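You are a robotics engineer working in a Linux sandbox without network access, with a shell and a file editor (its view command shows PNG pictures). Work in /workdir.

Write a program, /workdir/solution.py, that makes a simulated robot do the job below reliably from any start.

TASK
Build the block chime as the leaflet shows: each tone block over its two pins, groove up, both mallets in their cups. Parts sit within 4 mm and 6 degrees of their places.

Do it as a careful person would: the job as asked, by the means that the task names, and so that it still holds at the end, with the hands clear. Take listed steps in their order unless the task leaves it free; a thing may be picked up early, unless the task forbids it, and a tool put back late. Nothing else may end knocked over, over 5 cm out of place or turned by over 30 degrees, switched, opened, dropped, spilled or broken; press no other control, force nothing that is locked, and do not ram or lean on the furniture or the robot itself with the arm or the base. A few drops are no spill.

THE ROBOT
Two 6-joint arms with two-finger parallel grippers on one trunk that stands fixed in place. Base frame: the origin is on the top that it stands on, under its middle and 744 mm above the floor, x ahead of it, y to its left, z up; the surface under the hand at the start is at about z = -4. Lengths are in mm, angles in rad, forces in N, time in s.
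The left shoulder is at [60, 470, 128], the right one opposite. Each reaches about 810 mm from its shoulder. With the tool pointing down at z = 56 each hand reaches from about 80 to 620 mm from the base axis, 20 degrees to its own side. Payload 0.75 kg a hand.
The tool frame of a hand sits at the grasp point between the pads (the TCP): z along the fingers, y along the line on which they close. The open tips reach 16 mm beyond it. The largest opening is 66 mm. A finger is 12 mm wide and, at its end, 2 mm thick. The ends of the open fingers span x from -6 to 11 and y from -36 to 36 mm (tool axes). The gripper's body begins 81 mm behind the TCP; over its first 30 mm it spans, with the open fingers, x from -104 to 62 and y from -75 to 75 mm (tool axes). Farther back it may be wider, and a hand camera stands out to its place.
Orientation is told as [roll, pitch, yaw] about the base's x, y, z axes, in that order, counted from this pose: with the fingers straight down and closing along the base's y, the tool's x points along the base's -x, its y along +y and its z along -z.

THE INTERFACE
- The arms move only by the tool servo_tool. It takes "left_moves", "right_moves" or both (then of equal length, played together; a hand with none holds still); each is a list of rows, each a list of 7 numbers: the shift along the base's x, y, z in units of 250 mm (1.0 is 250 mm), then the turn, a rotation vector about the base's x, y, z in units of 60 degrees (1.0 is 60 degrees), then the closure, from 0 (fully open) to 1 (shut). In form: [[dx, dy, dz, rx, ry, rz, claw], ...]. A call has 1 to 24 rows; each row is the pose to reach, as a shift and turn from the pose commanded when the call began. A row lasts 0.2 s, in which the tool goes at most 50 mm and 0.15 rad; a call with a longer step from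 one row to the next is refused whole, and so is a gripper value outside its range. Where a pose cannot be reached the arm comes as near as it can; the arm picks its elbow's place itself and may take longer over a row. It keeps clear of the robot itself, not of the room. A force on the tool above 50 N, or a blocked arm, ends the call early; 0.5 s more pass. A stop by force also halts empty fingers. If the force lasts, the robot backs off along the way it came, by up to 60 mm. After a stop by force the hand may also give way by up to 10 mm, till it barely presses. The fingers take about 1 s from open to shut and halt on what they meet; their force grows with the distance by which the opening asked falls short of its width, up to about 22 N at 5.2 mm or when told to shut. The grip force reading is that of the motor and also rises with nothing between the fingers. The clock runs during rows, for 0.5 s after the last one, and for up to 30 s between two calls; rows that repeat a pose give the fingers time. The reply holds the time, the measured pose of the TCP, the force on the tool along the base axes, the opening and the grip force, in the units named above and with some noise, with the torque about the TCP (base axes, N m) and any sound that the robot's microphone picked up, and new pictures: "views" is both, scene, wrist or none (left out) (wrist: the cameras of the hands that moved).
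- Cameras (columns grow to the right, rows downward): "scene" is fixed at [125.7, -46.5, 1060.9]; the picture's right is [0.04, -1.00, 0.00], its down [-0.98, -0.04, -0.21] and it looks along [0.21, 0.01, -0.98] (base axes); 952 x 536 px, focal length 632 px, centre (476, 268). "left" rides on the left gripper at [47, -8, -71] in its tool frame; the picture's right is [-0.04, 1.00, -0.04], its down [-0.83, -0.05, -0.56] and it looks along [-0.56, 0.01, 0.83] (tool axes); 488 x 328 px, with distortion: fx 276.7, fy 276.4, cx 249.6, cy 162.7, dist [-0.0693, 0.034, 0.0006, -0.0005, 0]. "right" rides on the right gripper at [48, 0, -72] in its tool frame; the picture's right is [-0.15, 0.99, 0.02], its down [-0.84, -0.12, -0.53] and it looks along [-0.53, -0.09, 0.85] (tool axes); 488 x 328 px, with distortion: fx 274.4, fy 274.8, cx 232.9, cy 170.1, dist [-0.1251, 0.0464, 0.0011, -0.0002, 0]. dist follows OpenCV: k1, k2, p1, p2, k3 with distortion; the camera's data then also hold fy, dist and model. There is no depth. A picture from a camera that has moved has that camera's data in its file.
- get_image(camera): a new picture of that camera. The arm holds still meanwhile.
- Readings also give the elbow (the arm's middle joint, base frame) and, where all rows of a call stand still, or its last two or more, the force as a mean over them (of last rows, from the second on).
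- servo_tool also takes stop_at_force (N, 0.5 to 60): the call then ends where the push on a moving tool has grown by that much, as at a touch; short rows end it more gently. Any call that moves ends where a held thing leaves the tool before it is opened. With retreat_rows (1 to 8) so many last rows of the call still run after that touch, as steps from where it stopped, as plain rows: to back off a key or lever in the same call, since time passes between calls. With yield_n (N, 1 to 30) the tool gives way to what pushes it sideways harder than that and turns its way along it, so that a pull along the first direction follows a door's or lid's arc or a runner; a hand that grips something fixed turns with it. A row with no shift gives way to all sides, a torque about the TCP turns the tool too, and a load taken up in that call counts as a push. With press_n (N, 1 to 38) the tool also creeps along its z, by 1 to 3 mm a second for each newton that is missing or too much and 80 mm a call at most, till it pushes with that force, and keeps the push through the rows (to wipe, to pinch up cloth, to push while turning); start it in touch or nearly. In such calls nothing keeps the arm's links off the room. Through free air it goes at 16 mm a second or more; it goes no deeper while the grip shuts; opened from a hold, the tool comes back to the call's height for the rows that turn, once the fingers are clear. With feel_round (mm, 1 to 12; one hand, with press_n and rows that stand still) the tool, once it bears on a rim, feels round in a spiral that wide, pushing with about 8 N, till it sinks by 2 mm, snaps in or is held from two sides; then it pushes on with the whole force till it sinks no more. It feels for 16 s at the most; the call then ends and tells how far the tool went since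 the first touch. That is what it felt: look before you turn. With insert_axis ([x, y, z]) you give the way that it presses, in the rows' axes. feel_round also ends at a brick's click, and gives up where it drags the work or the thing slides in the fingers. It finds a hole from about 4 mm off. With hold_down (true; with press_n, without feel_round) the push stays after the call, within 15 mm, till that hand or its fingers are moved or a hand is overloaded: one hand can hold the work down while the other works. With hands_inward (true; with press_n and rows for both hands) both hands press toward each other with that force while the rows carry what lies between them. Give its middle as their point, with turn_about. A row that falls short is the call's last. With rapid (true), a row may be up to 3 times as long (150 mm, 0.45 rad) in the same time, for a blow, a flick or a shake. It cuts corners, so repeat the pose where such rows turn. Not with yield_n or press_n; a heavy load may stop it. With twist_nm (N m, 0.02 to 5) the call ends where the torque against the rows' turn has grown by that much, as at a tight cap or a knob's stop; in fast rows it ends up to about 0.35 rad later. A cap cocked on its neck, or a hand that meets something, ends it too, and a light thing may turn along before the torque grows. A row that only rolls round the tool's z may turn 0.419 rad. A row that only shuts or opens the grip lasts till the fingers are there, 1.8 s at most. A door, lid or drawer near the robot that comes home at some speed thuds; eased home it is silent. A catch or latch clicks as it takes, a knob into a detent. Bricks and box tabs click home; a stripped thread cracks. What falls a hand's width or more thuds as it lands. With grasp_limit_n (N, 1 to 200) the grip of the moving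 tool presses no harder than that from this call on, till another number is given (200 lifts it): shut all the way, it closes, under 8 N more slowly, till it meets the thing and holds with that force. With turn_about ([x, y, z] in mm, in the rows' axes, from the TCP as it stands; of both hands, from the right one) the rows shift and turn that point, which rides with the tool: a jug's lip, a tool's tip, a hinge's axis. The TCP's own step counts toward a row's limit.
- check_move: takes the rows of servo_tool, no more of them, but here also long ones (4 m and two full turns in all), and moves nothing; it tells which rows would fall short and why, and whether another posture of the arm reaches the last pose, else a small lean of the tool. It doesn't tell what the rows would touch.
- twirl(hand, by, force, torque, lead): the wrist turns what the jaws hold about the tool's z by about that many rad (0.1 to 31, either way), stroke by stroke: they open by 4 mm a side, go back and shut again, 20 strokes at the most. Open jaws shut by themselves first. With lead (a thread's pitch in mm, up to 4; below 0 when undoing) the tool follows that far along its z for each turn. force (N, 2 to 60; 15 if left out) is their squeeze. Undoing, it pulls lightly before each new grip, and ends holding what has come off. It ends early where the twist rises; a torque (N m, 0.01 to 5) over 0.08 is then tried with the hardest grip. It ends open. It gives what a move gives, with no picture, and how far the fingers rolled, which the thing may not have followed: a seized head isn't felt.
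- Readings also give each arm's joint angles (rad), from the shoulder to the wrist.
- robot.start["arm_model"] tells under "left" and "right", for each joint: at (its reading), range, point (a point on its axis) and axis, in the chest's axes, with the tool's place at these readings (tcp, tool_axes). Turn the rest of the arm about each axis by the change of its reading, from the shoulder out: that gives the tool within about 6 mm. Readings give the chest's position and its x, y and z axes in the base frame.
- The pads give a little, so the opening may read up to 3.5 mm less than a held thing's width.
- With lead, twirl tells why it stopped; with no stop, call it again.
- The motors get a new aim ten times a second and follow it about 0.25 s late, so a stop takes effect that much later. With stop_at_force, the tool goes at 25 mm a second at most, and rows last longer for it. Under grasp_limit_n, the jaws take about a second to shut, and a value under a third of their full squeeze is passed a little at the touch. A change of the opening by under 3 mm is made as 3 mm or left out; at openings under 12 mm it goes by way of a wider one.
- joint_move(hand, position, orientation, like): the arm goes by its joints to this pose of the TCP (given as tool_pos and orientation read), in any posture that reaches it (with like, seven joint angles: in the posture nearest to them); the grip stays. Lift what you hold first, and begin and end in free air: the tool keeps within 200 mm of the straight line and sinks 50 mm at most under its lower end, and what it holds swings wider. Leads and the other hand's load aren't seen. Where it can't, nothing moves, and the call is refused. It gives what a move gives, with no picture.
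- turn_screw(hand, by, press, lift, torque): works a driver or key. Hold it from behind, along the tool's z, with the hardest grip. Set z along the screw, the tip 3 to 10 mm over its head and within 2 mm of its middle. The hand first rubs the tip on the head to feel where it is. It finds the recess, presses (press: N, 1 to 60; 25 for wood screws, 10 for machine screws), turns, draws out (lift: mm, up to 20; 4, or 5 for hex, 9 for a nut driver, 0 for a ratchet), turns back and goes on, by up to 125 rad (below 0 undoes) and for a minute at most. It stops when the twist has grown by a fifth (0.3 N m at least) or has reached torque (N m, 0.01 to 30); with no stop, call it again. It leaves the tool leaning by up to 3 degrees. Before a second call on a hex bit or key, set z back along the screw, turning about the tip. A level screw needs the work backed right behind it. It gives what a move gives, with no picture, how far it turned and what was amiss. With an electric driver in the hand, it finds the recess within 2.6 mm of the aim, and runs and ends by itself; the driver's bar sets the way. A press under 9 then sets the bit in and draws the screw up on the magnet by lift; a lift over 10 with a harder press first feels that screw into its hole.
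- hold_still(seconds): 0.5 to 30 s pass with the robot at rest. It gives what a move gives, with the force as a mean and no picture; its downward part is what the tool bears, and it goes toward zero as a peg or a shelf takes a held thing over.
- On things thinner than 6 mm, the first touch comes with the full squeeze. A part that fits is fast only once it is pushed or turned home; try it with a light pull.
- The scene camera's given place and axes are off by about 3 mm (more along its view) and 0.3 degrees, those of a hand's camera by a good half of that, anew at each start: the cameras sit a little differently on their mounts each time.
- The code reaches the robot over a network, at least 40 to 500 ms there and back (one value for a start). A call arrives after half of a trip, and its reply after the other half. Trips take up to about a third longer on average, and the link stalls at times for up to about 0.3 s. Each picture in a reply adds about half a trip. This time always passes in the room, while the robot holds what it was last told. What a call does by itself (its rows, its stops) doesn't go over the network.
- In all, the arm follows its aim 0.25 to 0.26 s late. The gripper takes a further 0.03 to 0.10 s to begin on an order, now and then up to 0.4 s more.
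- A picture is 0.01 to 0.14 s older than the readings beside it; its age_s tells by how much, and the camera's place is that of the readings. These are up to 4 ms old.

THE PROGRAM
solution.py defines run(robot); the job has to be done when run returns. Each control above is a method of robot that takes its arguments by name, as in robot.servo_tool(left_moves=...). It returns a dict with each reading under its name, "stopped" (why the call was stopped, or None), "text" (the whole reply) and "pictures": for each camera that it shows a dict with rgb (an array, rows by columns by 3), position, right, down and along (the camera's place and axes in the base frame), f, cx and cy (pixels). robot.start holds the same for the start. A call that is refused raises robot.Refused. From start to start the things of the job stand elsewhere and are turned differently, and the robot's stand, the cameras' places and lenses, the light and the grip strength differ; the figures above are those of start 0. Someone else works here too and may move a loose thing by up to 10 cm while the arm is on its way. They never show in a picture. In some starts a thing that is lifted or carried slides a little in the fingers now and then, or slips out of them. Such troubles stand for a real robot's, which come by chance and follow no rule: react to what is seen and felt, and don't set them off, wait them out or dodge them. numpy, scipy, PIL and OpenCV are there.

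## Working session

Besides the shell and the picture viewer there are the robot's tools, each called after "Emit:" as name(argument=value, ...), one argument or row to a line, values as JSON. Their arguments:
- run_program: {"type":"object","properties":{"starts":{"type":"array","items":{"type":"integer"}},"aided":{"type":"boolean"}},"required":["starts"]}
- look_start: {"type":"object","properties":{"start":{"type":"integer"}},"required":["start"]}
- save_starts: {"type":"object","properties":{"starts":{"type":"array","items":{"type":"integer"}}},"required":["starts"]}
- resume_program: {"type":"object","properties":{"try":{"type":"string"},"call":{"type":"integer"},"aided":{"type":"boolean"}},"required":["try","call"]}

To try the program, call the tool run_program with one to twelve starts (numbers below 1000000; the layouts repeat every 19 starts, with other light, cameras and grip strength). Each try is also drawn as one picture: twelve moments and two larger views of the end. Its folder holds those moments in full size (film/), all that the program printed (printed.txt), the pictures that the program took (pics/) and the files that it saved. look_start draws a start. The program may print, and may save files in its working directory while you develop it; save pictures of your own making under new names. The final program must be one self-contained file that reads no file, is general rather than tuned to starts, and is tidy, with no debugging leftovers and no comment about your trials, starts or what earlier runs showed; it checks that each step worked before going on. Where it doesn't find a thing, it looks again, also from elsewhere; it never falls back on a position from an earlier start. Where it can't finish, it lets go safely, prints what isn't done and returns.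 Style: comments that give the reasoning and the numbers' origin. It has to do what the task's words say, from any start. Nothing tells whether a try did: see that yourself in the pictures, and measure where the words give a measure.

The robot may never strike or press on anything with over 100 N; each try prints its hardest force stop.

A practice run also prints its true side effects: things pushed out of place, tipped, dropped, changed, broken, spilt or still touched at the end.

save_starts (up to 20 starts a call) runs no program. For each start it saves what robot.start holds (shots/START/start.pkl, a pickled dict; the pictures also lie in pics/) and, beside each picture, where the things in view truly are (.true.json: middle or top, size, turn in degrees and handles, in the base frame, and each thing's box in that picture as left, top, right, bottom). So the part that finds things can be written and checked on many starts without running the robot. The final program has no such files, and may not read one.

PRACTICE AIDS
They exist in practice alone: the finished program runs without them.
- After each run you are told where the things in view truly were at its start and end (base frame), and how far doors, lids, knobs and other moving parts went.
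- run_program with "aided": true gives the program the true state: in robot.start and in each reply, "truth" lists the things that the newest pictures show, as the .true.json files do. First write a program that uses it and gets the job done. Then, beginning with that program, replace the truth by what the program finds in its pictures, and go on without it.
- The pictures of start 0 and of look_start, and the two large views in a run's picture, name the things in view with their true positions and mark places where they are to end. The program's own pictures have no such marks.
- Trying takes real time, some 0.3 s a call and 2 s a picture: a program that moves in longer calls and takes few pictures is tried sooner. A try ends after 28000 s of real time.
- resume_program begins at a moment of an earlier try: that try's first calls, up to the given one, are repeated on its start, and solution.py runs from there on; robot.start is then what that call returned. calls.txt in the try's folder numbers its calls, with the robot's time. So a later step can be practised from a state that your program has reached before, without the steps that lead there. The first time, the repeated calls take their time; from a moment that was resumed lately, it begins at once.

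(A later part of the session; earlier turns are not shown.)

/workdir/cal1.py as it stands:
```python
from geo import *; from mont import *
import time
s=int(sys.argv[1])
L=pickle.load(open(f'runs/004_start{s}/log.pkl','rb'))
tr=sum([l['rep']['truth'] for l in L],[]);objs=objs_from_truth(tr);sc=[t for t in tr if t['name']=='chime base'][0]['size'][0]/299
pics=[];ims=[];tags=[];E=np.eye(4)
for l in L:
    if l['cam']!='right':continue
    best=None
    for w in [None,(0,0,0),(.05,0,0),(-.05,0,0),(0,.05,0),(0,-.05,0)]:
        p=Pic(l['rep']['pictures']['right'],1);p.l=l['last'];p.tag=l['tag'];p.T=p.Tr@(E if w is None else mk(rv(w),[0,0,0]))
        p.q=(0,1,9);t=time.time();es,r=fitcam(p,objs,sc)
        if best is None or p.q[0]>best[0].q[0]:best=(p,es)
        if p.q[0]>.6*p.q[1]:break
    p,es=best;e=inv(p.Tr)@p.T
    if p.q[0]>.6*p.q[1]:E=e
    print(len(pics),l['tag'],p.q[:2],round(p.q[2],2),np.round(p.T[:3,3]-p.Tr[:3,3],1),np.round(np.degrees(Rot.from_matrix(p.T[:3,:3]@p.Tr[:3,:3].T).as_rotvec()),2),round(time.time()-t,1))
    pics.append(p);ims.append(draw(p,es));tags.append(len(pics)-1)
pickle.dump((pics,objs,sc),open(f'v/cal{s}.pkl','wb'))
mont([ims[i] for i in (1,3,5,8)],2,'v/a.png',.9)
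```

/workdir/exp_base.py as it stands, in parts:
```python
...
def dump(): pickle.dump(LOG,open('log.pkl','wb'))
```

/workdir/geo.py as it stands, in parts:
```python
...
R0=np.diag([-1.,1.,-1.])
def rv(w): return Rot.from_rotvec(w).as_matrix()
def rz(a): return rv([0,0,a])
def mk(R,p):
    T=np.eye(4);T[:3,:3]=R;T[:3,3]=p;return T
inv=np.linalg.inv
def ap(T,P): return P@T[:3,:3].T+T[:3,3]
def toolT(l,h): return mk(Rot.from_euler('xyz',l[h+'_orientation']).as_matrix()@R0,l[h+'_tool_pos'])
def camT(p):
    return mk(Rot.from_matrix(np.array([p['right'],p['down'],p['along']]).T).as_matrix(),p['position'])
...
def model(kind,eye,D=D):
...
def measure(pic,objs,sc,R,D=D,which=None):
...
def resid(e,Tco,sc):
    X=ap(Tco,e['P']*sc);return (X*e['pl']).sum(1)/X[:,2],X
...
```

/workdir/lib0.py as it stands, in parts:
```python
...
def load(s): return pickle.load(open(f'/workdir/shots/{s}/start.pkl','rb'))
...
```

View /workdir/v/a.png

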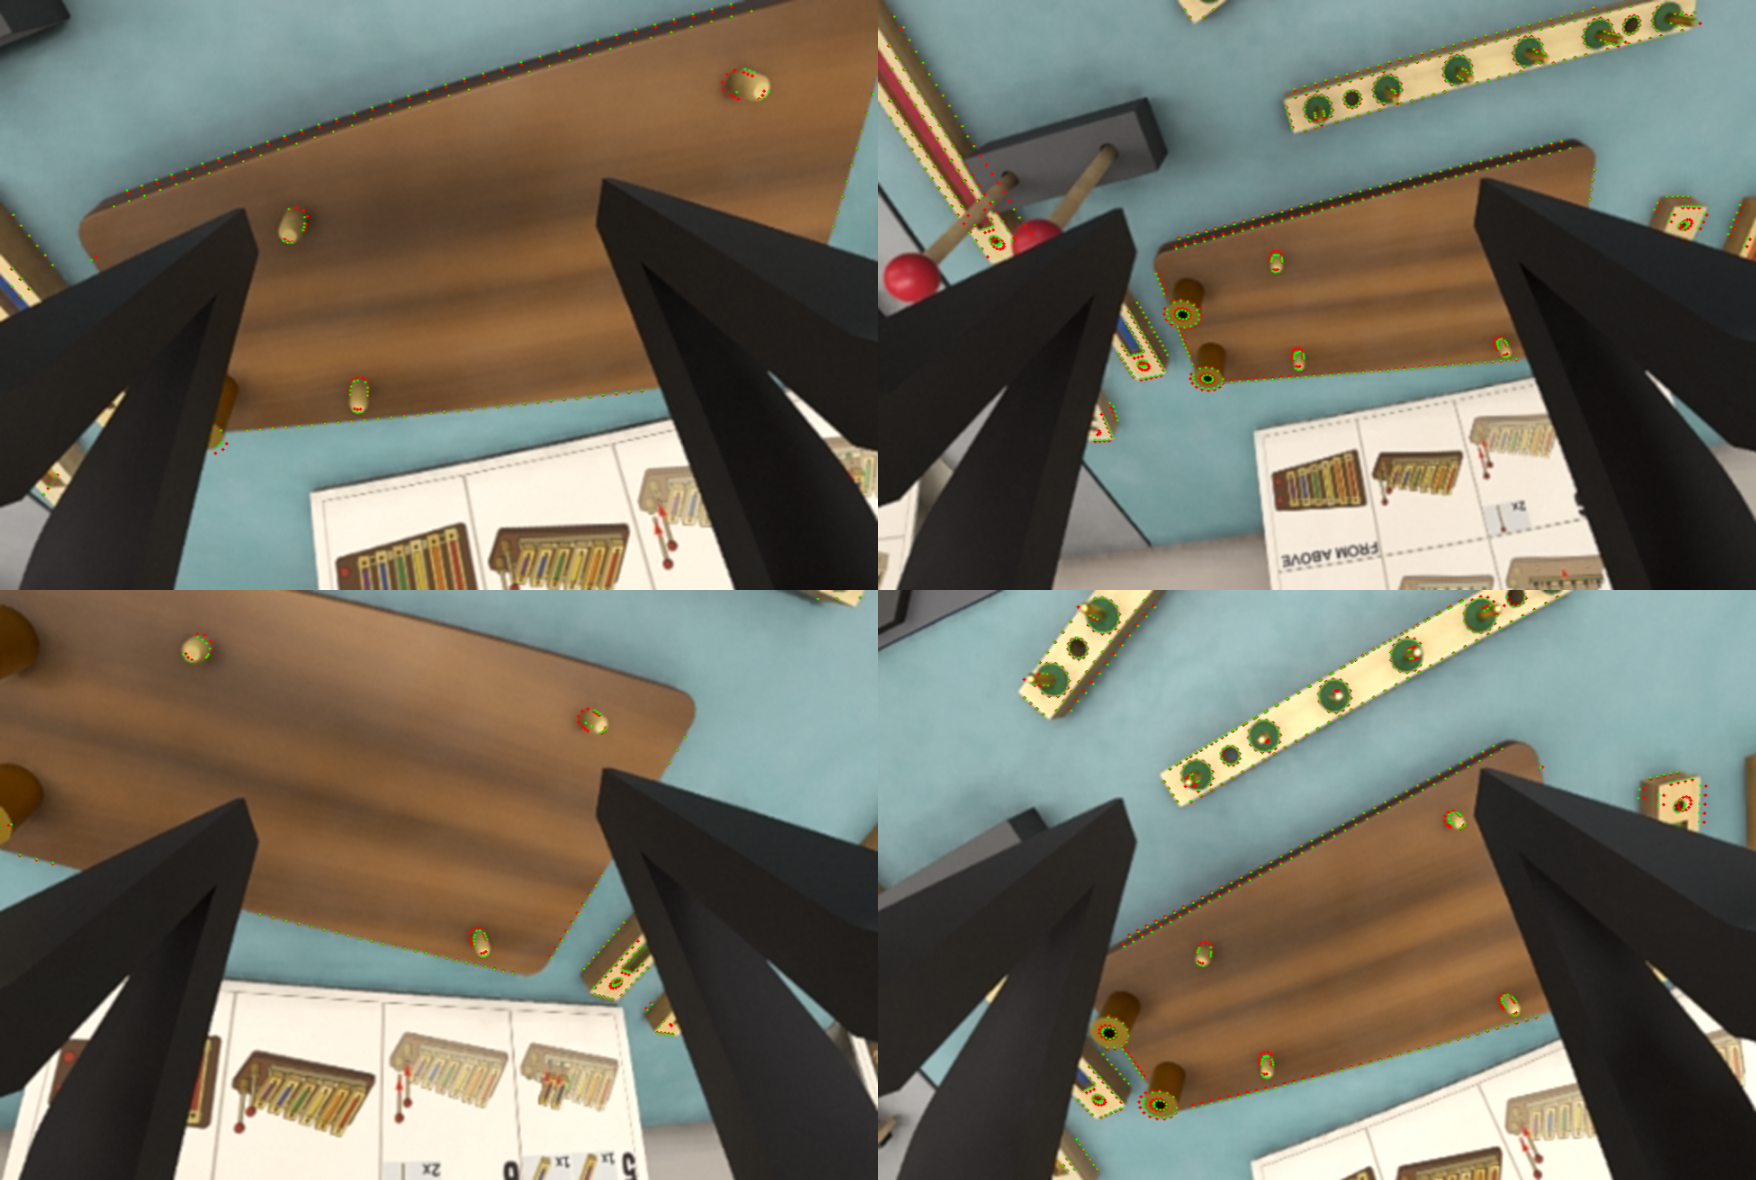

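```bash
cd /workdir; cat > cal2.py <<'E'
from geo import *; from mont import *
s=int(sys.argv[1])
pics,objs,sc=pickle.load(open(f'v/cal{s}.pkl','rb'))
Dn=dict(D);keys=[k for k in D if k!='pitch']
nD=len(keys);nO=len(objs)*3
for outer,R in enumerate([7,6,5,4,3,3]):
    ES=[measure(p,objs,sc,R,Dn) for p in pics]
    for es in ES:
        for e in es:
            kind=objs[e['j']][0];e['dP']={}
            for ki,k in enumerate(keys):
                grp='blk' if ki<8 else 'rail' if ki<17 else 'base'
                if grp!=(kind if isinstance(kind,str) else 'blk'):continue
                e['dP'][ki]=(model(kind,e['eye'],{**Dn,k:Dn[k]+.01}).P[e['idx']]-e['P'])/.01
    for it in range(5):
        N=nD+nO+6*len(pics);H=np.zeros((N,N));b=np.zeros(N);allr=[];tags=[]
        for i,(p,es) in enumerate(zip(pics,ES)):
            p.H=np.zeros((6,6))
            for e in es:
                j=e['j'];Tco=inv(p.T)@objs[j][1];r,X=resid(e,Tco,sc);g=e['pl']/X[:,2:];go=g@Tco[:3,:3]
                J=np.c_[-g,-np.cross(X,g),go[:,:2],np.cross(e['P']*sc,go)[:,2],np.array([(go*d*sc).sum(1) for d in e['dP'].values()]).T]
                ix=np.r_[nD+nO+6*i+np.arange(6),nD+3*j+np.arange(3),list(e['dP'])]
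                c=max(.5,R/2/1.4**it);w=1/(1+(r/c)**2)**2/c**2/4
                hh=J.T@(J*w[:,None]);H[np.ix_(ix,ix)]+=hh;b[ix]+=J.T@(w*r);allr.append(r);tags.append(e['tag']);p.H+=hh[:6,:6]
        pr=np.r_[np.full(nD,.3),np.tile([.5,.5,3000],len(objs)),np.tile([.01]*3+[100]*3,len(pics))]
        iu=[keys.index('u0'),keys.index('u1')];H[np.ix_(iu,iu)]+=1e4;b[iu]+=1e4*(Dn['u0']+Dn['u1'])
        dx=-np.linalg.solve(H+np.diag(pr),b)
        for ki,k in enumerate(keys):Dn[k]+=dx[ki]
        for es in ES:
            for e in es:
                for ki,d in e['dP'].items(): e['P']=e['P']+d*dx[ki]
        for j in range(len(objs)):
            d=dx[nD+3*j:][:3];objs[j]=(objs[j][0],objs[j][1]@mk(rz(d[2]),[d[0],d[1],0]))
        for i,p in enumerate(pics):
            d=dx[nD+nO+6*i:][:6];p.T=p.T@mk(rv(d[3:]),d[:3])
    r=np.concatenate(allr);tags=np.concatenate(tags)
print(s,sc,np.median(abs(r)),(abs(r)<1).sum()/sum(e['n'] for es in ES for e in es),{k:round(float(v),2) for k,v in Dn.items()})
print(' '.join('%s %d %.2f/%.2f;'%(t,(tags==t).sum(),np.median(r[tags==t]),np.median(abs(r[tags==t]))) for t in np.unique(tags)))
pickle.dump((pics,objs,sc),open(f'v/calb{s}.pkl','wb'))
E
export OMP_NUM_THREADS=1; (python3 cal2.py 5) & (python3 cal1.py 13 >/dev/null; python3 cal2.py 13) ; wait; python3 cal1.py 17 > /dev/null; python3 cal2.py 17
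```

```text
5 1.080267558528428 0.08210230275986771 0.9424797843665769 {'bl': 82.32, 'bstep': 4.99, 'bw': 13.13, 'bh': 17.5, 'bhole': 14.93, 'bhr': 3.46, 'gend': 24.65, 'gw': 6.15, 'rl': 117.97, 'rw': 10.09, 'rh': 18.36, 'fr': 7.71, 'fh': 2.19, 'pr': 2.33, 'ph': 40.14, 'pitch': 40.31, 'rhr': 4.63, 'rhx': 80.6, 'u0': -149.64, 'u1': 149.64, 'v0': 91.58, 'v1': 61.75, 'th': 14.75, 'd0u': -95.12, 'd0v': 65.13, 'd1u': 65.02, 'd1v': 45.07, 'dr': 3.77, 'dh': 28.84, 'dtr': 3.04, 'cu': 130.88, 'cv': 29.97, 'cr': 10.93, 'chr': 4.23, 'ch': 43.48}
bhole 1235 0.02/0.10; blkB 1395 -0.03/0.07; blkF 1304 -0.04/0.07; blkbot 1450 0.01/0.11; boardB 1838 -0.00/0.07; boardF 1124 -0.02/0.07; boardbot 1166 0.03/0.06; cup 644 0.00/0.10; cuphole 529 0.03/0.10; dbot 351 0.74/0.74; dsil 618 -0.06/0.17; dtop 333 -0.00/0.07; feltB 542 0.00/0.07; feltF 764 0.02/0.06; gend 308 0.03/0.08; gside 1428 0.03/0.08; pin 697 -0.00/0.12; pintop 66 0.43/0.88; railB 682 0.04/0.07; railF 582 -0.04/0.06; railbot 607 -0.23/0.44; rhole 413 0.02/0.09;
13 1.0702341137123745 0.07508893296391991 0.9509110688060919 {'bl': 82.41, 'bstep': 5.0, 'bw': 13.09, 'bh': 17.29, 'bhole': 14.92, 'bhr': 3.51, 'gend': 24.65, 'gw': 6.2, 'rl': 117.77, 'rw': 10.02, 'rh': 18.61, 'fr': 7.8, 'fh': 2.1, 'pr': 2.39, 'ph': 42.35, 'pitch': 40.31, 'rhr': 4.73, 'rhx': 80.57, 'u0': -149.66, 'u1': 149.66, 'v0': 91.59, 'v1': 61.77, 'th': 14.78, 'd0u': -95.18, 'd0v': 65.13, 'd1u': 65.05, 'd1v': 45.07, 'dr': 3.77, 'dh': 28.87, 'dtr': 2.95, 'cu': 130.94, 'cv': 29.99, 'cr': 10.93, 'chr': 4.32, 'ch': 43.39}
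bhole 1021 0.03/0.09; blkB 1220 -0.03/0.06; blkF 1146 -0.03/0.05; blkbot 1186 0.03/0.12; boardB 1561 0.01/0.06; boardF 956 -0.01/0.07; boardbot 871 0.01/0.06; cup 529 0.00/0.08; cuphole 431 0.02/0.08; dbot 310 0.58/0.58; dsil 509 -0.07/0.14; dtop 278 -0.01/0.08; feltB 383 0.01/0.06; feltF 470 0.01/0.06; gend 260 0.02/0.07; gside 1392 0.04/0.09; pin 441 0.00/0.16; pintop 36 0.04/0.57; railB 502 0.02/0.05; railF 308 -0.01/0.05; railbot 216 -0.50/0.51; rhole 220 0.02/0.08;
17 0.9665551839464883 0.08491166295832575 0.9274716885099885 {'bl': 82.48, 'bstep': 5.0, 'bw': 13.18, 'bh': 17.02, 'bhole': 15.05, 'bhr': 3.37, 'gend': 24.87, 'gw': 6.13, 'rl': 117.87, 'rw': 10.08, 'rh': 18.13, 'fr': 7.66, 'fh': 2.18, 'pr': 2.3, 'ph': 37.95, 'pitch': 40.31, 'rhr': 4.55, 'rhx': 80.6, 'u0': -149.71, 'u1': 149.71, 'v0': 91.63, 'v1': 61.81, 'th': 14.29, 'd0u': -95.1, 'd0v': 65.21, 'd1u': 65.19, 'd1v': 45.08, 'dr': 3.62, 'dh': 28.56, 'dtr': 2.99, 'cu': 130.92, 'cv': 29.96, 'cr': 10.98, 'chr': 4.13, 'ch': 43.12}
bhole 1558 0.01/0.08; blkB 1675 -0.05/0.07; blkF 1777 -0.03/0.06; blkbot 1763 0.03/0.15; boardB 1981 0.00/0.06; boardF 1146 -0.03/0.07; boardbot 1079 0.02/0.06; cup 788 0.00/0.09; cuphole 653 0.03/0.10; dbot 410 0.96/0.96; dsil 688 -0.07/0.23; dtop 374 0.00/0.09; feltB 822 0.01/0.08; feltF 1035 0.03/0.07; gend 399 0.02/0.08; gside 2136 0.04/0.10; pin 908 -0.02/0.25; pintop 101 0.02/0.93; railB 1166 0.01/0.06; railF 713 -0.05/0.07; railbot 607 -0.15/0.41; rhole 683 0.04/0.10;
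```

```bash
cd /workdir; python3 - <<'E'
import re
s=open('geo.py').read()
s=re.sub(r"D=dict\(bl.*?43\.5\)","""D=dict(bl=82.5,bstep=5,bw=13.1,bh=17.5,bhole=15,bhr=3.5,gend=24.7,gw=6.15,
       rl=117.9,rw=10.05,rh=20,fr=7.75,fh=2.1,pr=2.35,ph=43,pitch=40.31,rhr=4.65,rhx=80.62,
       u0=-149.7,u1=149.7,v0=91.6,v1=61.8,th=14.8,d0u=-95,d0v=65,d1u=65,d1v=45,dr=3.8,dh=29,dtr=3,cu=131,cv=30,cr=11,chr=4.25,ch=43.5)""",s,flags=re.S)
open('geo.py','w').write(s)
E
export OMP_NUM_THREADS=1; for s in 5 13 17; do cp v/calb$s.pkl v/cal$s.pkl; done; python3 cal2.py 5 & python3 cal2.py 13; wait; python3 cal2.py 17 | head -1
cat > kin.py <<'E'
from geo import *
JI=[0,1,3,4,5,6]
class Kin:
    def __init__(s,start,h):
        m=start['arm_model'][h];C=mk(np.array(start['chest axes']).T,start['chest position'])
        C=mk(np.eye(3),np.round(start['chest position']))
        s.q0=np.array(m['at'])[JI];s.pt=ap(C,np.array(m['point'])[JI]);a=np.array(m['axis'])[JI];s.ax=a/np.linalg.norm(a,axis=1)[:,None]
        s.T0=C@mk(Rot.from_matrix(np.array(m['tool_axes']).T).as_matrix(),m['tcp']);s.rng=np.array(m['range'])[JI]
    def fk(s,q):
        T=np.eye(4);A=[];P=[];Rs=rv(s.ax*(q-s.q0)[:,None])
        for a,p,R in zip(s.ax,s.pt,Rs):
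            A.append(T[:3,:3]@a);P.append(ap(T,p));T=T@mk(R,p-R@p)
        T=T@s.T0;A=np.array(A);P=np.array(P);s.A=A;s.P=P
        return T,np.c_[np.cross(A,T[:3,3]-P),A].T
    def ik(s,Tg,q):
        q=np.array(q,float)
        for i in range(20):
            T,J=s.fk(q);d=np.linalg.solve(J,diff(Tg,T));q+=d/max(1,abs(d).max()/.4)
            if abs(d).max()<1e-6:break
        return q
def diff(A,B): return np.r_[A[:3,3]-B[:3,3],Rot.from_matrix(A[:3,:3]@B[:3,:3].T).as_rotvec()]
E
cat > cal3.py <<'E'
from kin import *; from mont import *
np.set_printoptions(precision=2,suppress=True,linewidth=200)
s=int(sys.argv[1])
pics,objs,sc=pickle.load(open(f'v/calb{s}.pkl','rb'))
st=pickle.load(open(f'shots/{s}/start.pkl','rb'));K=Kin(st,'right')
X=inv(K.T0)@camT(st['pictures']['right'])
for i,p in enumerate(pics):
    q=np.array(p.l['right_joint angles'])[JI]
    qr=K.ik(p.Tr@inv(X),q);qt=K.ik(p.T@inv(X),q)
    print(i,p.tag[:3],np.round(np.degrees(q)).astype(int),'%.2f'%abs(np.degrees(qr-q)).max(),np.degrees(qt-qr),np.round(diff(p.T@inv(X),p.Tr@inv(X))[:3],1))
E
python3 cal3.py 5
```

```text
13 1.0702341137123745 0.0752495466769714 0.9510384746339803 {'bl': 82.41, 'bstep': 5.0, 'bw': 13.09, 'bh': 17.29, 'bhole': 14.92, 'bhr': 3.51, 'gend': 24.65, 'gw': 6.2, 'rl': 117.77, 'rw': 10.02, 'rh': 18.61, 'fr': 7.8, 'fh': 2.1, 'pr': 2.39, 'ph': 42.35, 'pitch': 40.31, 'rhr': 4.73, 'rhx': 80.57, 'u0': -149.66, 'u1': 149.66, 'v0': 91.59, 'v1': 61.77, 'th': 14.78, 'd0u': -95.18, 'd0v': 65.13, 'd1u': 65.05, 'd1v': 45.07, 'dr': 3.76, 'dh': 28.87, 'dtr': 2.95, 'cu': 130.94, 'cv': 29.99, 'cr': 10.93, 'chr': 4.32, 'ch': 43.38}
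bhole 1021 0.03/0.09; blkB 1244 -0.03/0.06; blkF 1122 -0.03/0.05; blkbot 1161 0.03/0.13; boardB 1561 0.01/0.06; boardF 956 -0.01/0.07; boardbot 873 0.01/0.07; cup 529 0.00/0.08; cuphole 431 0.02/0.08; dbot 311 0.58/0.58; dsil 509 -0.07/0.15; dtop 278 -0.01/0.09; feltB 383 0.01/0.06; feltF 470 0.01/0.06; gend 260 0.02/0.07; gside 1392 0.04/0.09; pin 441 0.00/0.16; pintop 36 0.04/0.57; railB 502 0.02/0.05; railF 308 -0.01/0.05; railbot 216 -0.50/0.51; rhole 220 0.02/0.08;
5 1.080267558528428 0.08203554395106354 0.9424828850196755 {'bl': 82.32, 'bstep': 4.99, 'bw': 13.13, 'bh': 17.5, 'bhole': 14.93, 'bhr': 3.46, 'gend': 24.65, 'gw': 6.15, 'rl': 117.97, 'rw': 10.09, 'rh': 18.36, 'fr': 7.71, 'fh': 2.19, 'pr': 2.33, 'ph': 40.15, 'pitch': 40.31, 'rhr': 4.63, 'rhx': 80.6, 'u0': -149.64, 'u1': 149.64, 'v0': 91.58, 'v1': 61.75, 'th': 14.75, 'd0u': -95.13, 'd0v': 65.13, 'd1u': 65.02, 'd1v': 45.07, 'dr': 3.77, 'dh': 28.84, 'dtr': 3.04, 'cu': 130.88, 'cv': 29.97, 'cr': 10.93, 'chr': 4.23, 'ch': 43.48}
bhole 1235 0.02/0.10; blkB 1395 -0.03/0.07; blkF 1304 -0.04/0.07; blkbot 1449 0.01/0.11; boardB 1838 -0.00/0.07; boardF 1124 -0.02/0.07; boardbot 1166 0.03/0.06; cup 644 0.00/0.10; cuphole 529 0.03/0.10; dbot 351 0.73/0.73; dsil 618 -0.06/0.17; dtop 333 -0.00/0.07; feltB 542 0.00/0.07; feltF 764 0.02/0.06; gend 309 0.03/0.08; gside 1428 0.04/0.08; pin 695 -0.00/0.11; pintop 66 0.43/0.88; railB 682 0.04/0.07; railF 582 -0.04/0.06; railbot 608 -0.23/0.43; rhole 413 0.02/0.09;
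17 0.9665551839464883 0.0848950018166095 0.9275565169444798 {'bl': 82.49, 'bstep': 5.0, 'bw': 13.18, 'bh': 17.02, 'bhole': 15.05, 'bhr': 3.37, 'gend': 24.87, 'gw': 6.13, 'rl': 117.88, 'rw': 10.08, 'rh': 18.13, 'fr': 7.66, 'fh': 2.18, 'pr': 2.3, 'ph': 37.98, 'pitch': 40.31, 'rhr': 4.55, 'rhx': 80.6, 'u0': -149.71, 'u1': 149.71, 'v0': 91.63, 'v1': 61.81, 'th': 14.29, 'd0u': -95.1, 'd0v': 65.21, 'd1u': 65.19, 'd1v': 45.08, 'dr': 3.62, 'dh': 28.56, 'dtr': 2.99, 'cu': 130.92, 'cv': 29.97, 'cr': 10.98, 'chr': 4.13, 'ch': 43.12}
0 cal [29 -6 95  0 91 29] 0.08 [-2.32  0.61  0.06  3.28  1.   -1.07] [-1.2 -2.6 -3.5]
1 cal [ 31   2 108   0  69  31] 0.04 [-2.19  0.97 -0.31  3.33  1.02 -1.01] [-0.2 -3.1 -4.2]
2 cal [ 32  10 105   0  66  32] 0.06 [-1.77  0.64  0.51  2.92 -0.28 -0.45] [-0.7 -3.3 -6.4]
3 cal [ 38 -19 103   0  96  38] 0.08 [-2.92  0.33  0.34  3.36  1.04 -1.62] [-2.2 -3.3 -2.9]
4 cal [ 23   8  82   6  96 -24] 0.07 [-1.94  1.18 -0.73  3.27  1.32 -0.77] [ 1.3 -1.3 -2.4]
5 cal [28  6 95  6 81 -3] 0.07 [-1.88  1.04 -0.54  3.24  1.21 -0.64] [ 0.5 -1.2 -2.6]
6 cal [ 28  -5 109   4  72  16] 0.06 [-2.21  1.   -0.27  3.4   0.97 -1.05] [ 0.2 -1.6 -3.5]
7 cal [38  2 99 -1 85 30] 0.07 [-2.24  0.59  0.03  3.14  1.01 -0.95] [-1.1 -3.8 -3.1]
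8 cal [36  0 93 11 95 50] 0.09 [-2.14  0.38  0.32  3.22  1.29 -1.08] [-1.8 -3.  -0.5]
9 cal [ 25  11  98  -8  80 -88] 0.15 [-1.68  1.09 -0.52  3.33  0.72 -0.39] [-1.3  0.  -5.5]
10 cal [ 32   1 110 -13  78 -26] 0.08 [-2.16  1.06 -0.38  2.99  0.58 -0.64] [-0.9 -2.7 -5.6]
11 cal [ 25  -7 107   2  72 -75] 0.11 [-1.77  1.28 -0.66  3.56  0.82 -0.62] [ 1.2  1.9 -3.5]
12 cal [ 15   3  89  10  90 -90] 0.28 [-1.43  1.17 -0.68  3.43  1.07 -0.3 ] [ 1.   2.8 -1.5]
13 cal [ 32   8  85  -5 103 -50] 0.16 [-1.9   0.77 -0.25  3.06  0.91 -0.67] [-0.7 -1.6 -3.2]
14 cal [ 47  -8 112  -7  70  64] 0.04 [-2.6   0.51  0.11  3.6   0.9  -1.34] [-0.8 -5.5 -4.9]
15 cal [ 25   4  90 -12  83 -90] 0.17 [-1.87  1.22 -0.64  3.55  0.71 -0.48] [ 0.6 -0.6 -7.2]
16 cal [ 22   4 109   1  71 -80] 0.10 [-1.65  1.3  -0.68  3.43  0.8  -0.52] [ 0.3  1.7 -4.1]
17 cal [ 37  -3 109  -4  70  48] 0.08 [-2.36  0.74 -0.06  3.43  0.91 -1.08] [-0.8 -4.3 -4.8]
18 cal [33 -1 96  8 91  9] 0.04 [-2.06  0.78 -0.11  3.19  1.19 -0.94] [-0.5 -1.4 -1.4]
19 cal [32  3 97 -9 80 15] 0.04 [-2.23  0.91 -0.43  3.24  1.01 -0.84] [-0.  -4.2 -5.1]
20 cal [ 36 -11 109   4  83  32] 0.07 [-2.48  0.67  0.06  3.33  1.12 -1.32] [-1.3 -2.4 -2.5]
21 cal [ 28  -6 107  -2  83  -8] 0.11 [-2.22  1.01 -0.29  3.2   0.87 -0.9 ] [-0.4 -1.2 -3.8]
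22 cal [ 30  -2 112  11  67  47] 0.08 [-2.08  0.89 -0.09  3.52  1.11 -1.18] [-0.4 -1.2 -2.5]
23 cal [ 31   7  88  -9  92 -60] 0.17 [-1.92  0.96 -0.42  3.24  0.79 -0.57] [-0.3 -1.5 -5.3]
24 cal [34  7 96  8 91 60] 0.06 [-2.01  0.39  0.32  3.19  1.19 -0.96] [-2.4 -2.8 -0.8]
25 cal [ 22  13  84   5  91 -69] 0.09 [-1.53  1.11 -0.72  3.3   1.11 -0.39] [ 0.4  1.  -2.5]
26 hys [ 27  -1 114   0  67  27] 0.11 [-2.24  1.06 -0.36  3.34  1.   -1.07] [-0.4 -2.6 -4.1]
27 hys [ 27  -1 115   0  66  27] 0.07 [-2.2   1.09 -0.37  3.33  0.97 -1.  ] [-0.3 -2.3 -4.2]
28 hys [ 27   1 113   0  67  27] 0.09 [-2.23  1.09 -0.38  3.31  0.96 -1.05] [-0.1 -2.7 -4.2]
29 hys [ 27  -2 115   0  67  26] 0.08 [-2.2   1.1  -0.37  3.35  0.96 -1.05] [-0.3 -2.2 -4.1]
30 hys [ 27  -1 113   0  67  27] 0.04 [-2.2   1.05 -0.39  3.31  1.04 -1.  ] [-0.4 -2.5 -4. ]
31 hys [ 27   1 114   0  66  27] 0.03 [-2.21  1.13 -0.41  3.35  1.   -1.04] [-0.4 -2.4 -4.2]
32 hys [ 27   0 113   0  67  27] 0.06 [-2.22  1.08 -0.34  3.33  0.94 -1.02] [-0.3 -2.6 -4.3]
33 hys [ 27  -1 114   0  67  27] 0.06 [-2.22  1.08 -0.35  3.37  0.99 -1.08] [-0.4 -2.4 -4.1]
34 hys [ 27   1 113   0  67  27] 0.14 [-2.21  1.07 -0.35  3.32  0.98 -1.02] [-0.4 -2.6 -4.2]
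35 hys [ 27  -2 115   0  66  28] 0.06 [-2.24  1.14 -0.38  3.31  0.94 -1.01] [-0.1 -2.5 -4.5]
36 hys [ 27  -1 115   0  66  27] 0.07 [-2.19  1.16 -0.45  3.35  1.02 -1.02] [-0.2 -2.1 -4.1]
37 hys [ 28   1 113  -1  67  28] 0.06 [-2.25  1.06 -0.36  3.34  0.98 -1.07] [-0.4 -2.7 -4.2]
38 cal [28 -6 91  0 95 28] 0.02 [-2.35  0.6   0.07  3.31  1.02 -1.08] [-1.1 -2.7 -3.4]
39 red [-23 -27 122  -2  94 -23] 0.04 [-1.6   1.56 -0.13  3.04  0.33 -0.32] [ 3.3  4.4 -4.4]
40 red [-21 -18 120   7  92  28] 0.08 [-1.6   1.4  -0.17  3.    0.82 -0.51] [ 2.   4.1 -2.2]
41 yel [-10  13  81  -1  96  -9] 0.04 [-1.48  1.35 -0.85  3.02  1.16 -0.21] [ 0.8  0.2 -4.4]
42 yel [-9 21 72  9 99 41] 0.07 [-1.65  1.3  -0.92  3.29  1.72 -0.53] [-0.5 -1.2 -2.1]
43 blu [-2  1 98  1 93 -1] 0.06 [-1.81  1.27 -0.51  3.12  1.04 -0.64] [ 0.3  0.6 -3.6]
44 blu [-2  6 92 10 92 47] 0.08 [-1.73  1.1  -0.43  3.23  1.4  -0.6 ] [-0.5  0.4 -1.8]
45 mal [ -1 -22 117   1  85  -1] 0.08 [-2.15  1.46 -0.33  3.21  0.72 -0.93] [ 1.   2.2 -3.8]
46 mal [ 20 -16 115  -1  83 100] 0.08 [-2.35  0.43  0.44  3.49  0.85 -1.13] [-4.4 -0.2 -4. ]
47 mal [ 31 -24 124 -10  79  83] 0.04 [-3.11  0.47  0.47  3.48  0.48 -1.67] [-4.1 -3.1 -6. ]
```

```bash
cd /workdir; cat > cal4.py <<'E'
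from kin import *; from mont import *
np.set_printoptions(precision=2,suppress=True,linewidth=200)
def skew(v): return np.array([[0,-v[2],v[1]],[v[2],0,-v[0]],[-v[1],v[0],0]])
deg=np.pi/180
for s in (5,13,17):
    pics,objs,sc=pickle.load(open(f'v/calb{s}.pkl','rb'))
    st=pickle.load(open(f'shots/{s}/start.pkl','rb'));K=Kin(st,'right')
    X=inv(K.T0)@camT(st['pictures']['right'])
    data=[]
    for p in pics:
        q=np.array(p.l['right_joint angles'])[JI];Tr=p.Tr@inv(X);Tt=p.T@inv(X)
        q=K.ik(Tr,q);_,J=K.fk(q);y=diff(Tt,Tr)
        G=np.zeros((6,6));G[:3,:3]=G[3:,3:]=p.T[:3,:3];G[:3,3:]=-skew(Tt[:3,3]-p.T[:3,3])@p.T[:3,:3]
        C=G@inv(p.H*8+1e-6*np.eye(6))@G.T+np.diag([.15**2]*3+[(.05*deg)**2]*3)
        Z=np.zeros((3,3));R=Tr[:3,:3];pp=Tr[:3,3]-[350,-200,100]
        Jp=J*deg*np.array([1,1,1,0,0,0])[:,None];Jw=J*deg-Jp
        ms=[(K.P[2],1.5,2),((K.P[2]+K.P[4])/2,.8,3),((K.P[4]+Tr[:3,3])/2,.9,6)]
        tau=np.array([sum(m*9.81e-3*np.cross(c-K.P[i],[0,0,-1])@K.A[i] for c,m,n in ms if i<n) for i in range(6)])
        F=dict(world=np.c_[np.vstack([np.eye(3),Z]),np.r_[np.cross([0,0,1],pp),0,0,1]*deg,np.r_[pp,0,0,0]*.01],
          joint=J*deg,jrot=Jw,jpos=Jp,toolp=np.vstack([R,Z]),toolr=np.vstack([Z,R*deg]),sag=(J*deg*tau)[:,[1,2,3,4]],sagr=(Jw*tau)[:,[1,2,3,4]])
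        data.append((y,C,F))
    for names in (['world','joint'],['world','joint','toolp','toolr'],['world','joint','toolp','toolr','sag'],['world','jrot','toolp','toolr'],['world','jrot','jpos','toolp','toolr'],['world','jrot','jpos','toolp','toolr','sag']):
        sg=np.concatenate([np.full(data[0][2][n].shape[1],dict(toolr=.3,toolp=20,world=5).get(n,3)) for n in names]);sg[3]=.3
        H=np.diag(1/sg**2);b=0
        for y,C,F in data:
            A=np.hstack([F[n] for n in names]);H=H+A.T@inv(C)@A;b=b+A.T@inv(C)@y
        x=np.linalg.solve(H,b);r=np.array([y-np.hstack([F[n] for n in names])@x for y,C,F in data])
        chi=np.array([a@inv(d[1])@a for a,d in zip(r,data)]);r[:,3:]/=deg
        print(s,names,'mad',np.median(abs(r),0)*1.48,'chi',np.median(chi).round(1))
        if len(names)>=5 or names[1:3]==['joint','toolp']:
            k=0
            for n in names: m=data[0][2][n].shape[1];print('     ',n,x[k:k+m],end='');k+=m
            print()
E
python3 cal4.py
```

```text
5 ['world', 'joint'] mad [0.83 1.22 0.41 0.16 0.11 0.08] chi 50.6
5 ['world', 'joint', 'toolp', 'toolr'] mad [0.28 0.29 0.3  0.08 0.05 0.06] chi 10.2
      world [ 4.11 -1.73 -0.75  0.09  0.27]      joint [-1.21  0.03 -0.34  3.42  1.8   0.07]      toolp [-1.21 -2.16  4.97]      toolr [0.12 0.07 0.  ]
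5 ['world', 'joint', 'toolp', 'toolr', 'sag'] mad [0.27 0.28 0.28 0.08 0.05 0.06] chi 11.1
      world [ 4.29 -1.78 -1.72  0.09  0.29]      joint [-1.19 -0.01 -0.08  3.43  1.8   0.09]      toolp [-1.18 -2.15  4.14]      toolr [0.13 0.07 0.  ]      sag [ 0.   -0.07 -0.01 -0.4 ]
5 ['world', 'jrot', 'toolp', 'toolr'] mad [0.59 0.78 1.46 0.06 0.08 0.09] chi 92.2
5 ['world', 'jrot', 'jpos', 'toolp', 'toolr'] mad [0.25 0.31 0.35 0.06 0.04 0.07] chi 9.6
      world [ 4.01 -1.58 -0.65  0.08  0.25]      jrot [-0.81 -0.17 -0.17  3.47  1.85  0.44]      jpos [-1.13 -0.06 -0.2   3.19  1.58  0.  ]      toolp [-1.17 -2.11  4.89]      toolr [0.13 0.05 0.  ]
5 ['world', 'jrot', 'jpos', 'toolp', 'toolr', 'sag'] mad [0.25 0.3  0.23 0.05 0.04 0.07] chi 9.4
      world [ 4.22 -1.57 -1.65  0.08  0.28]      jrot [-0.85 -0.06 -0.06  3.47  1.84  0.4 ]      jpos [-1.11 -0.22  0.13  3.18  1.53  0.  ]      toolp [-1.16 -2.08  4.18]      toolr [0.14 0.05 0.  ]      sag [ 0.01 -0.08 -0.05 -0.27]
13 ['world', 'joint'] mad [0.84 0.81 0.53 0.1  0.1  0.05] chi 27.2
13 ['world', 'joint', 'toolp', 'toolr'] mad [0.19 0.18 0.27 0.04 0.07 0.03] chi 3.3
      world [-0.14  0.74 -1.07 -0.01  0.15]      joint [ 0.24  0.23 -0.35 -0.77  0.42 -1.28]      toolp [ 2.19 -0.34  1.46]      toolr [ 0.07 -0.05 -0.01]
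13 ['world', 'joint', 'toolp', 'toolr', 'sag'] mad [0.2  0.18 0.3  0.03 0.06 0.03] chi 3.3
      world [ 0.    0.8  -1.13 -0.01  0.17]      joint [ 0.25  0.18 -0.21 -0.77  0.43 -1.27]      toolp [ 2.2  -0.34  1.5 ]      toolr [ 0.07 -0.05 -0.01]      sag [ 0.   -0.03  0.08 -0.04]
13 ['world', 'jrot', 'toolp', 'toolr'] mad [0.34 0.25 0.51 0.04 0.06 0.03] chi 7.2
13 ['world', 'jrot', 'jpos', 'toolp', 'toolr'] mad [0.21 0.2  0.24 0.04 0.07 0.03] chi 3.0
      world [ 0.07  0.93 -1.   -0.01  0.2 ]      jrot [ 0.26 -0.13 -0.13 -0.78  0.55 -1.25]      jpos [ 0.22  0.3  -0.39 -0.72  0.58 -0.  ]      toolp [ 2.17 -0.33  1.34]      toolr [ 0.07 -0.04 -0.01]
13 ['world', 'jrot', 'jpos', 'toolp', 'toolr', 'sag'] mad [0.2  0.18 0.21 0.04 0.07 0.03] chi 3.2
      world [ 0.15  0.92 -1.06 -0.01  0.2 ]      jrot [ 0.25 -0.07 -0.07 -0.78  0.54 -1.26]      jpos [ 0.23  0.34 -0.32 -0.73  0.61 -0.  ]      toolp [ 2.17 -0.34  1.25]      toolr [ 0.07 -0.04 -0.01]      sag [-0.   -0.02  0.06 -0.09]
17 ['world', 'joint'] mad [0.85 0.82 0.36 0.09 0.06 0.05] chi 33.1
17 ['world', 'joint', 'toolp', 'toolr'] mad [0.22 0.15 0.25 0.04 0.06 0.02] chi 3.4
      world [ 3.1   1.14 -0.06  0.03  0.32]      joint [ 0.24 -0.08  0.07 -1.11  0.84  0.13]      toolp [ 1.72  0.14 -0.64]      toolr [-0.14  0.1   0.  ]
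17 ['world', 'joint', 'toolp', 'toolr', 'sag'] mad [0.19 0.15 0.25 0.03 0.07 0.03] chi 3.3
      world [ 3.23  1.24 -0.29  0.03  0.32]      joint [ 0.25 -0.15  0.52 -1.11  0.89  0.14]      toolp [ 1.73  0.14 -0.53]      toolr [-0.14  0.09  0.  ]      sag [ 0.   -0.13  0.06  0.12]
17 ['world', 'jrot', 'toolp', 'toolr'] mad [0.47 0.46 0.8  0.04 0.05 0.03] chi 18.1
17 ['world', 'jrot', 'jpos', 'toolp', 'toolr'] mad [0.17 0.14 0.21 0.03 0.05 0.03] chi 3.1
      world [ 3.26  1.48 -0.05  0.03  0.37]      jrot [ 0.34 -0.01 -0.01 -1.09  0.85  0.23]      jpos [ 0.31 -0.    0.01 -1.29  1.03  0.  ]      toolp [ 1.74  0.16 -0.81]      toolr [-0.13  0.09  0.  ]
17 ['world', 'jrot', 'jpos', 'toolp', 'toolr', 'sag'] mad [0.14 0.16 0.18 0.03 0.06 0.03] chi 2.8
      world [ 3.27  1.5  -0.35  0.04  0.33]      jrot [ 0.36  0.31  0.31 -1.09  0.85  0.25]      jpos [ 0.32  0.02  0.55 -1.31  1.14  0.  ]      toolp [ 1.75  0.14 -0.73]      toolr [-0.13  0.09  0.  ]      sag [-0.   -0.17  0.05  0.16]/workdir/cal4.py:24: RuntimeWarning: divide by zero encountered in divide
  H=np.diag(1/sg**2);b=0
```

```bash
cd /workdir; (cat geo.py; grep -v '^from geo' kin.py; cat <<'E'
import pickle
LOG=[];PICS=[]
class Arm:
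    def __init__(s,robot,h):
        s.r=robot;s.h=h;s.K=Kin(robot.start,h);s.cmd=toolT(robot.start,h);s.qc=s.K.ik(s.cmd,s.K.q0);s.claw=0.
    def send(s,Ts,tag='',**kw):
        for i in range(0,len(Ts),24):
            rows=[[*(diff(T,s.cmd)/np.repeat([250,np.pi/3],3)).tolist(),s.claw] for T in Ts[i:i+24]]
            l=s.r.servo_tool(**{s.h+'_moves':rows},**kw);s.cmd=Ts[i:i+24][-1]
            if l['stopped']: print('STOP',l['stopped'])
        s.l=l;s.qc=s.K.ik(s.cmd,np.array(l[s.h+'_joint angles'])[JI])
        LOG.append(dict(h=s.h,tag=tag,cmd=s.cmd,qc=s.qc,l={k:v for k,v in l.items() if k!='pictures'}))
    def go(s,T,tag='go'):
        d=diff(T,s.cmd);n=int(max(1,np.ceil(np.linalg.norm(d[:3])/35),np.ceil(np.linalg.norm(d[3:])/.13)))
        s.send([mk(rv(d[3:]*t)@s.cmd[:3,:3],s.cmd[:3,3]+d[:3]*t) for t in np.arange(1,n+1)/n],tag)
def P(p,yaw=0,pitch=0,roll=0): return mk(Rot.from_euler('xyz',np.radians([roll,pitch,yaw])).as_matrix()@R0,p)
def run(robot):
    a=Arm(robot,'right');b=Arm(robot,'left');rng=np.random.default_rng(0)
    try:
        print(robot.check_move(right_moves=[[0,0,0,0,0,0,0],[2,0,0,0,0,0,0]])['text'])
        b.go(P([250,300,280]))
        for T in (P([400,-250,90],5),P([420,-30,90],95,0,8)):
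            a.go(T);q0=a.qc.copy()
            a.send([T],'rest');a.send([T]*10,'rest');a.send([T]*20,'rest')
            for k in list(range(0,10))+list(range(10,-10,-1))+list(range(-10,5)):
                a.send([a.K.fk(q0+k*np.array([.001,.001,.001,.003,.002,.001]))[0]],'ramp')
            for k in range(30):
                a.send([a.K.fk(q0+rng.normal(size=6)*np.array([.006,.006,.006,.02,.012,.006]))[0]]*(1+k%2),'rand')
        print(a.l['text'])
        a.go(P([330,-80,200],90));a.claw=.6;a.send([a.cmd])
        b.go(P([330,60,260],-90,-35));PICS.append((robot.get_image(camera='left')['pictures']['left'],b.l))
        a.go(P([330,-80,200],0));PICS.append((robot.get_image(camera='left')['pictures']['left'],a.l))
        for c in (.55,.5,.45,.3,0):
            a.claw=c;a.send([a.cmd]);print(c,a.l['right_finger_gap']);PICS.append((robot.get_image(camera='right')['pictures']['right'],a.l))
    finally: pickle.dump((LOG,PICS),open('log.pkl','wb'))
E
) > solution.py
```

```text
(no output)
```

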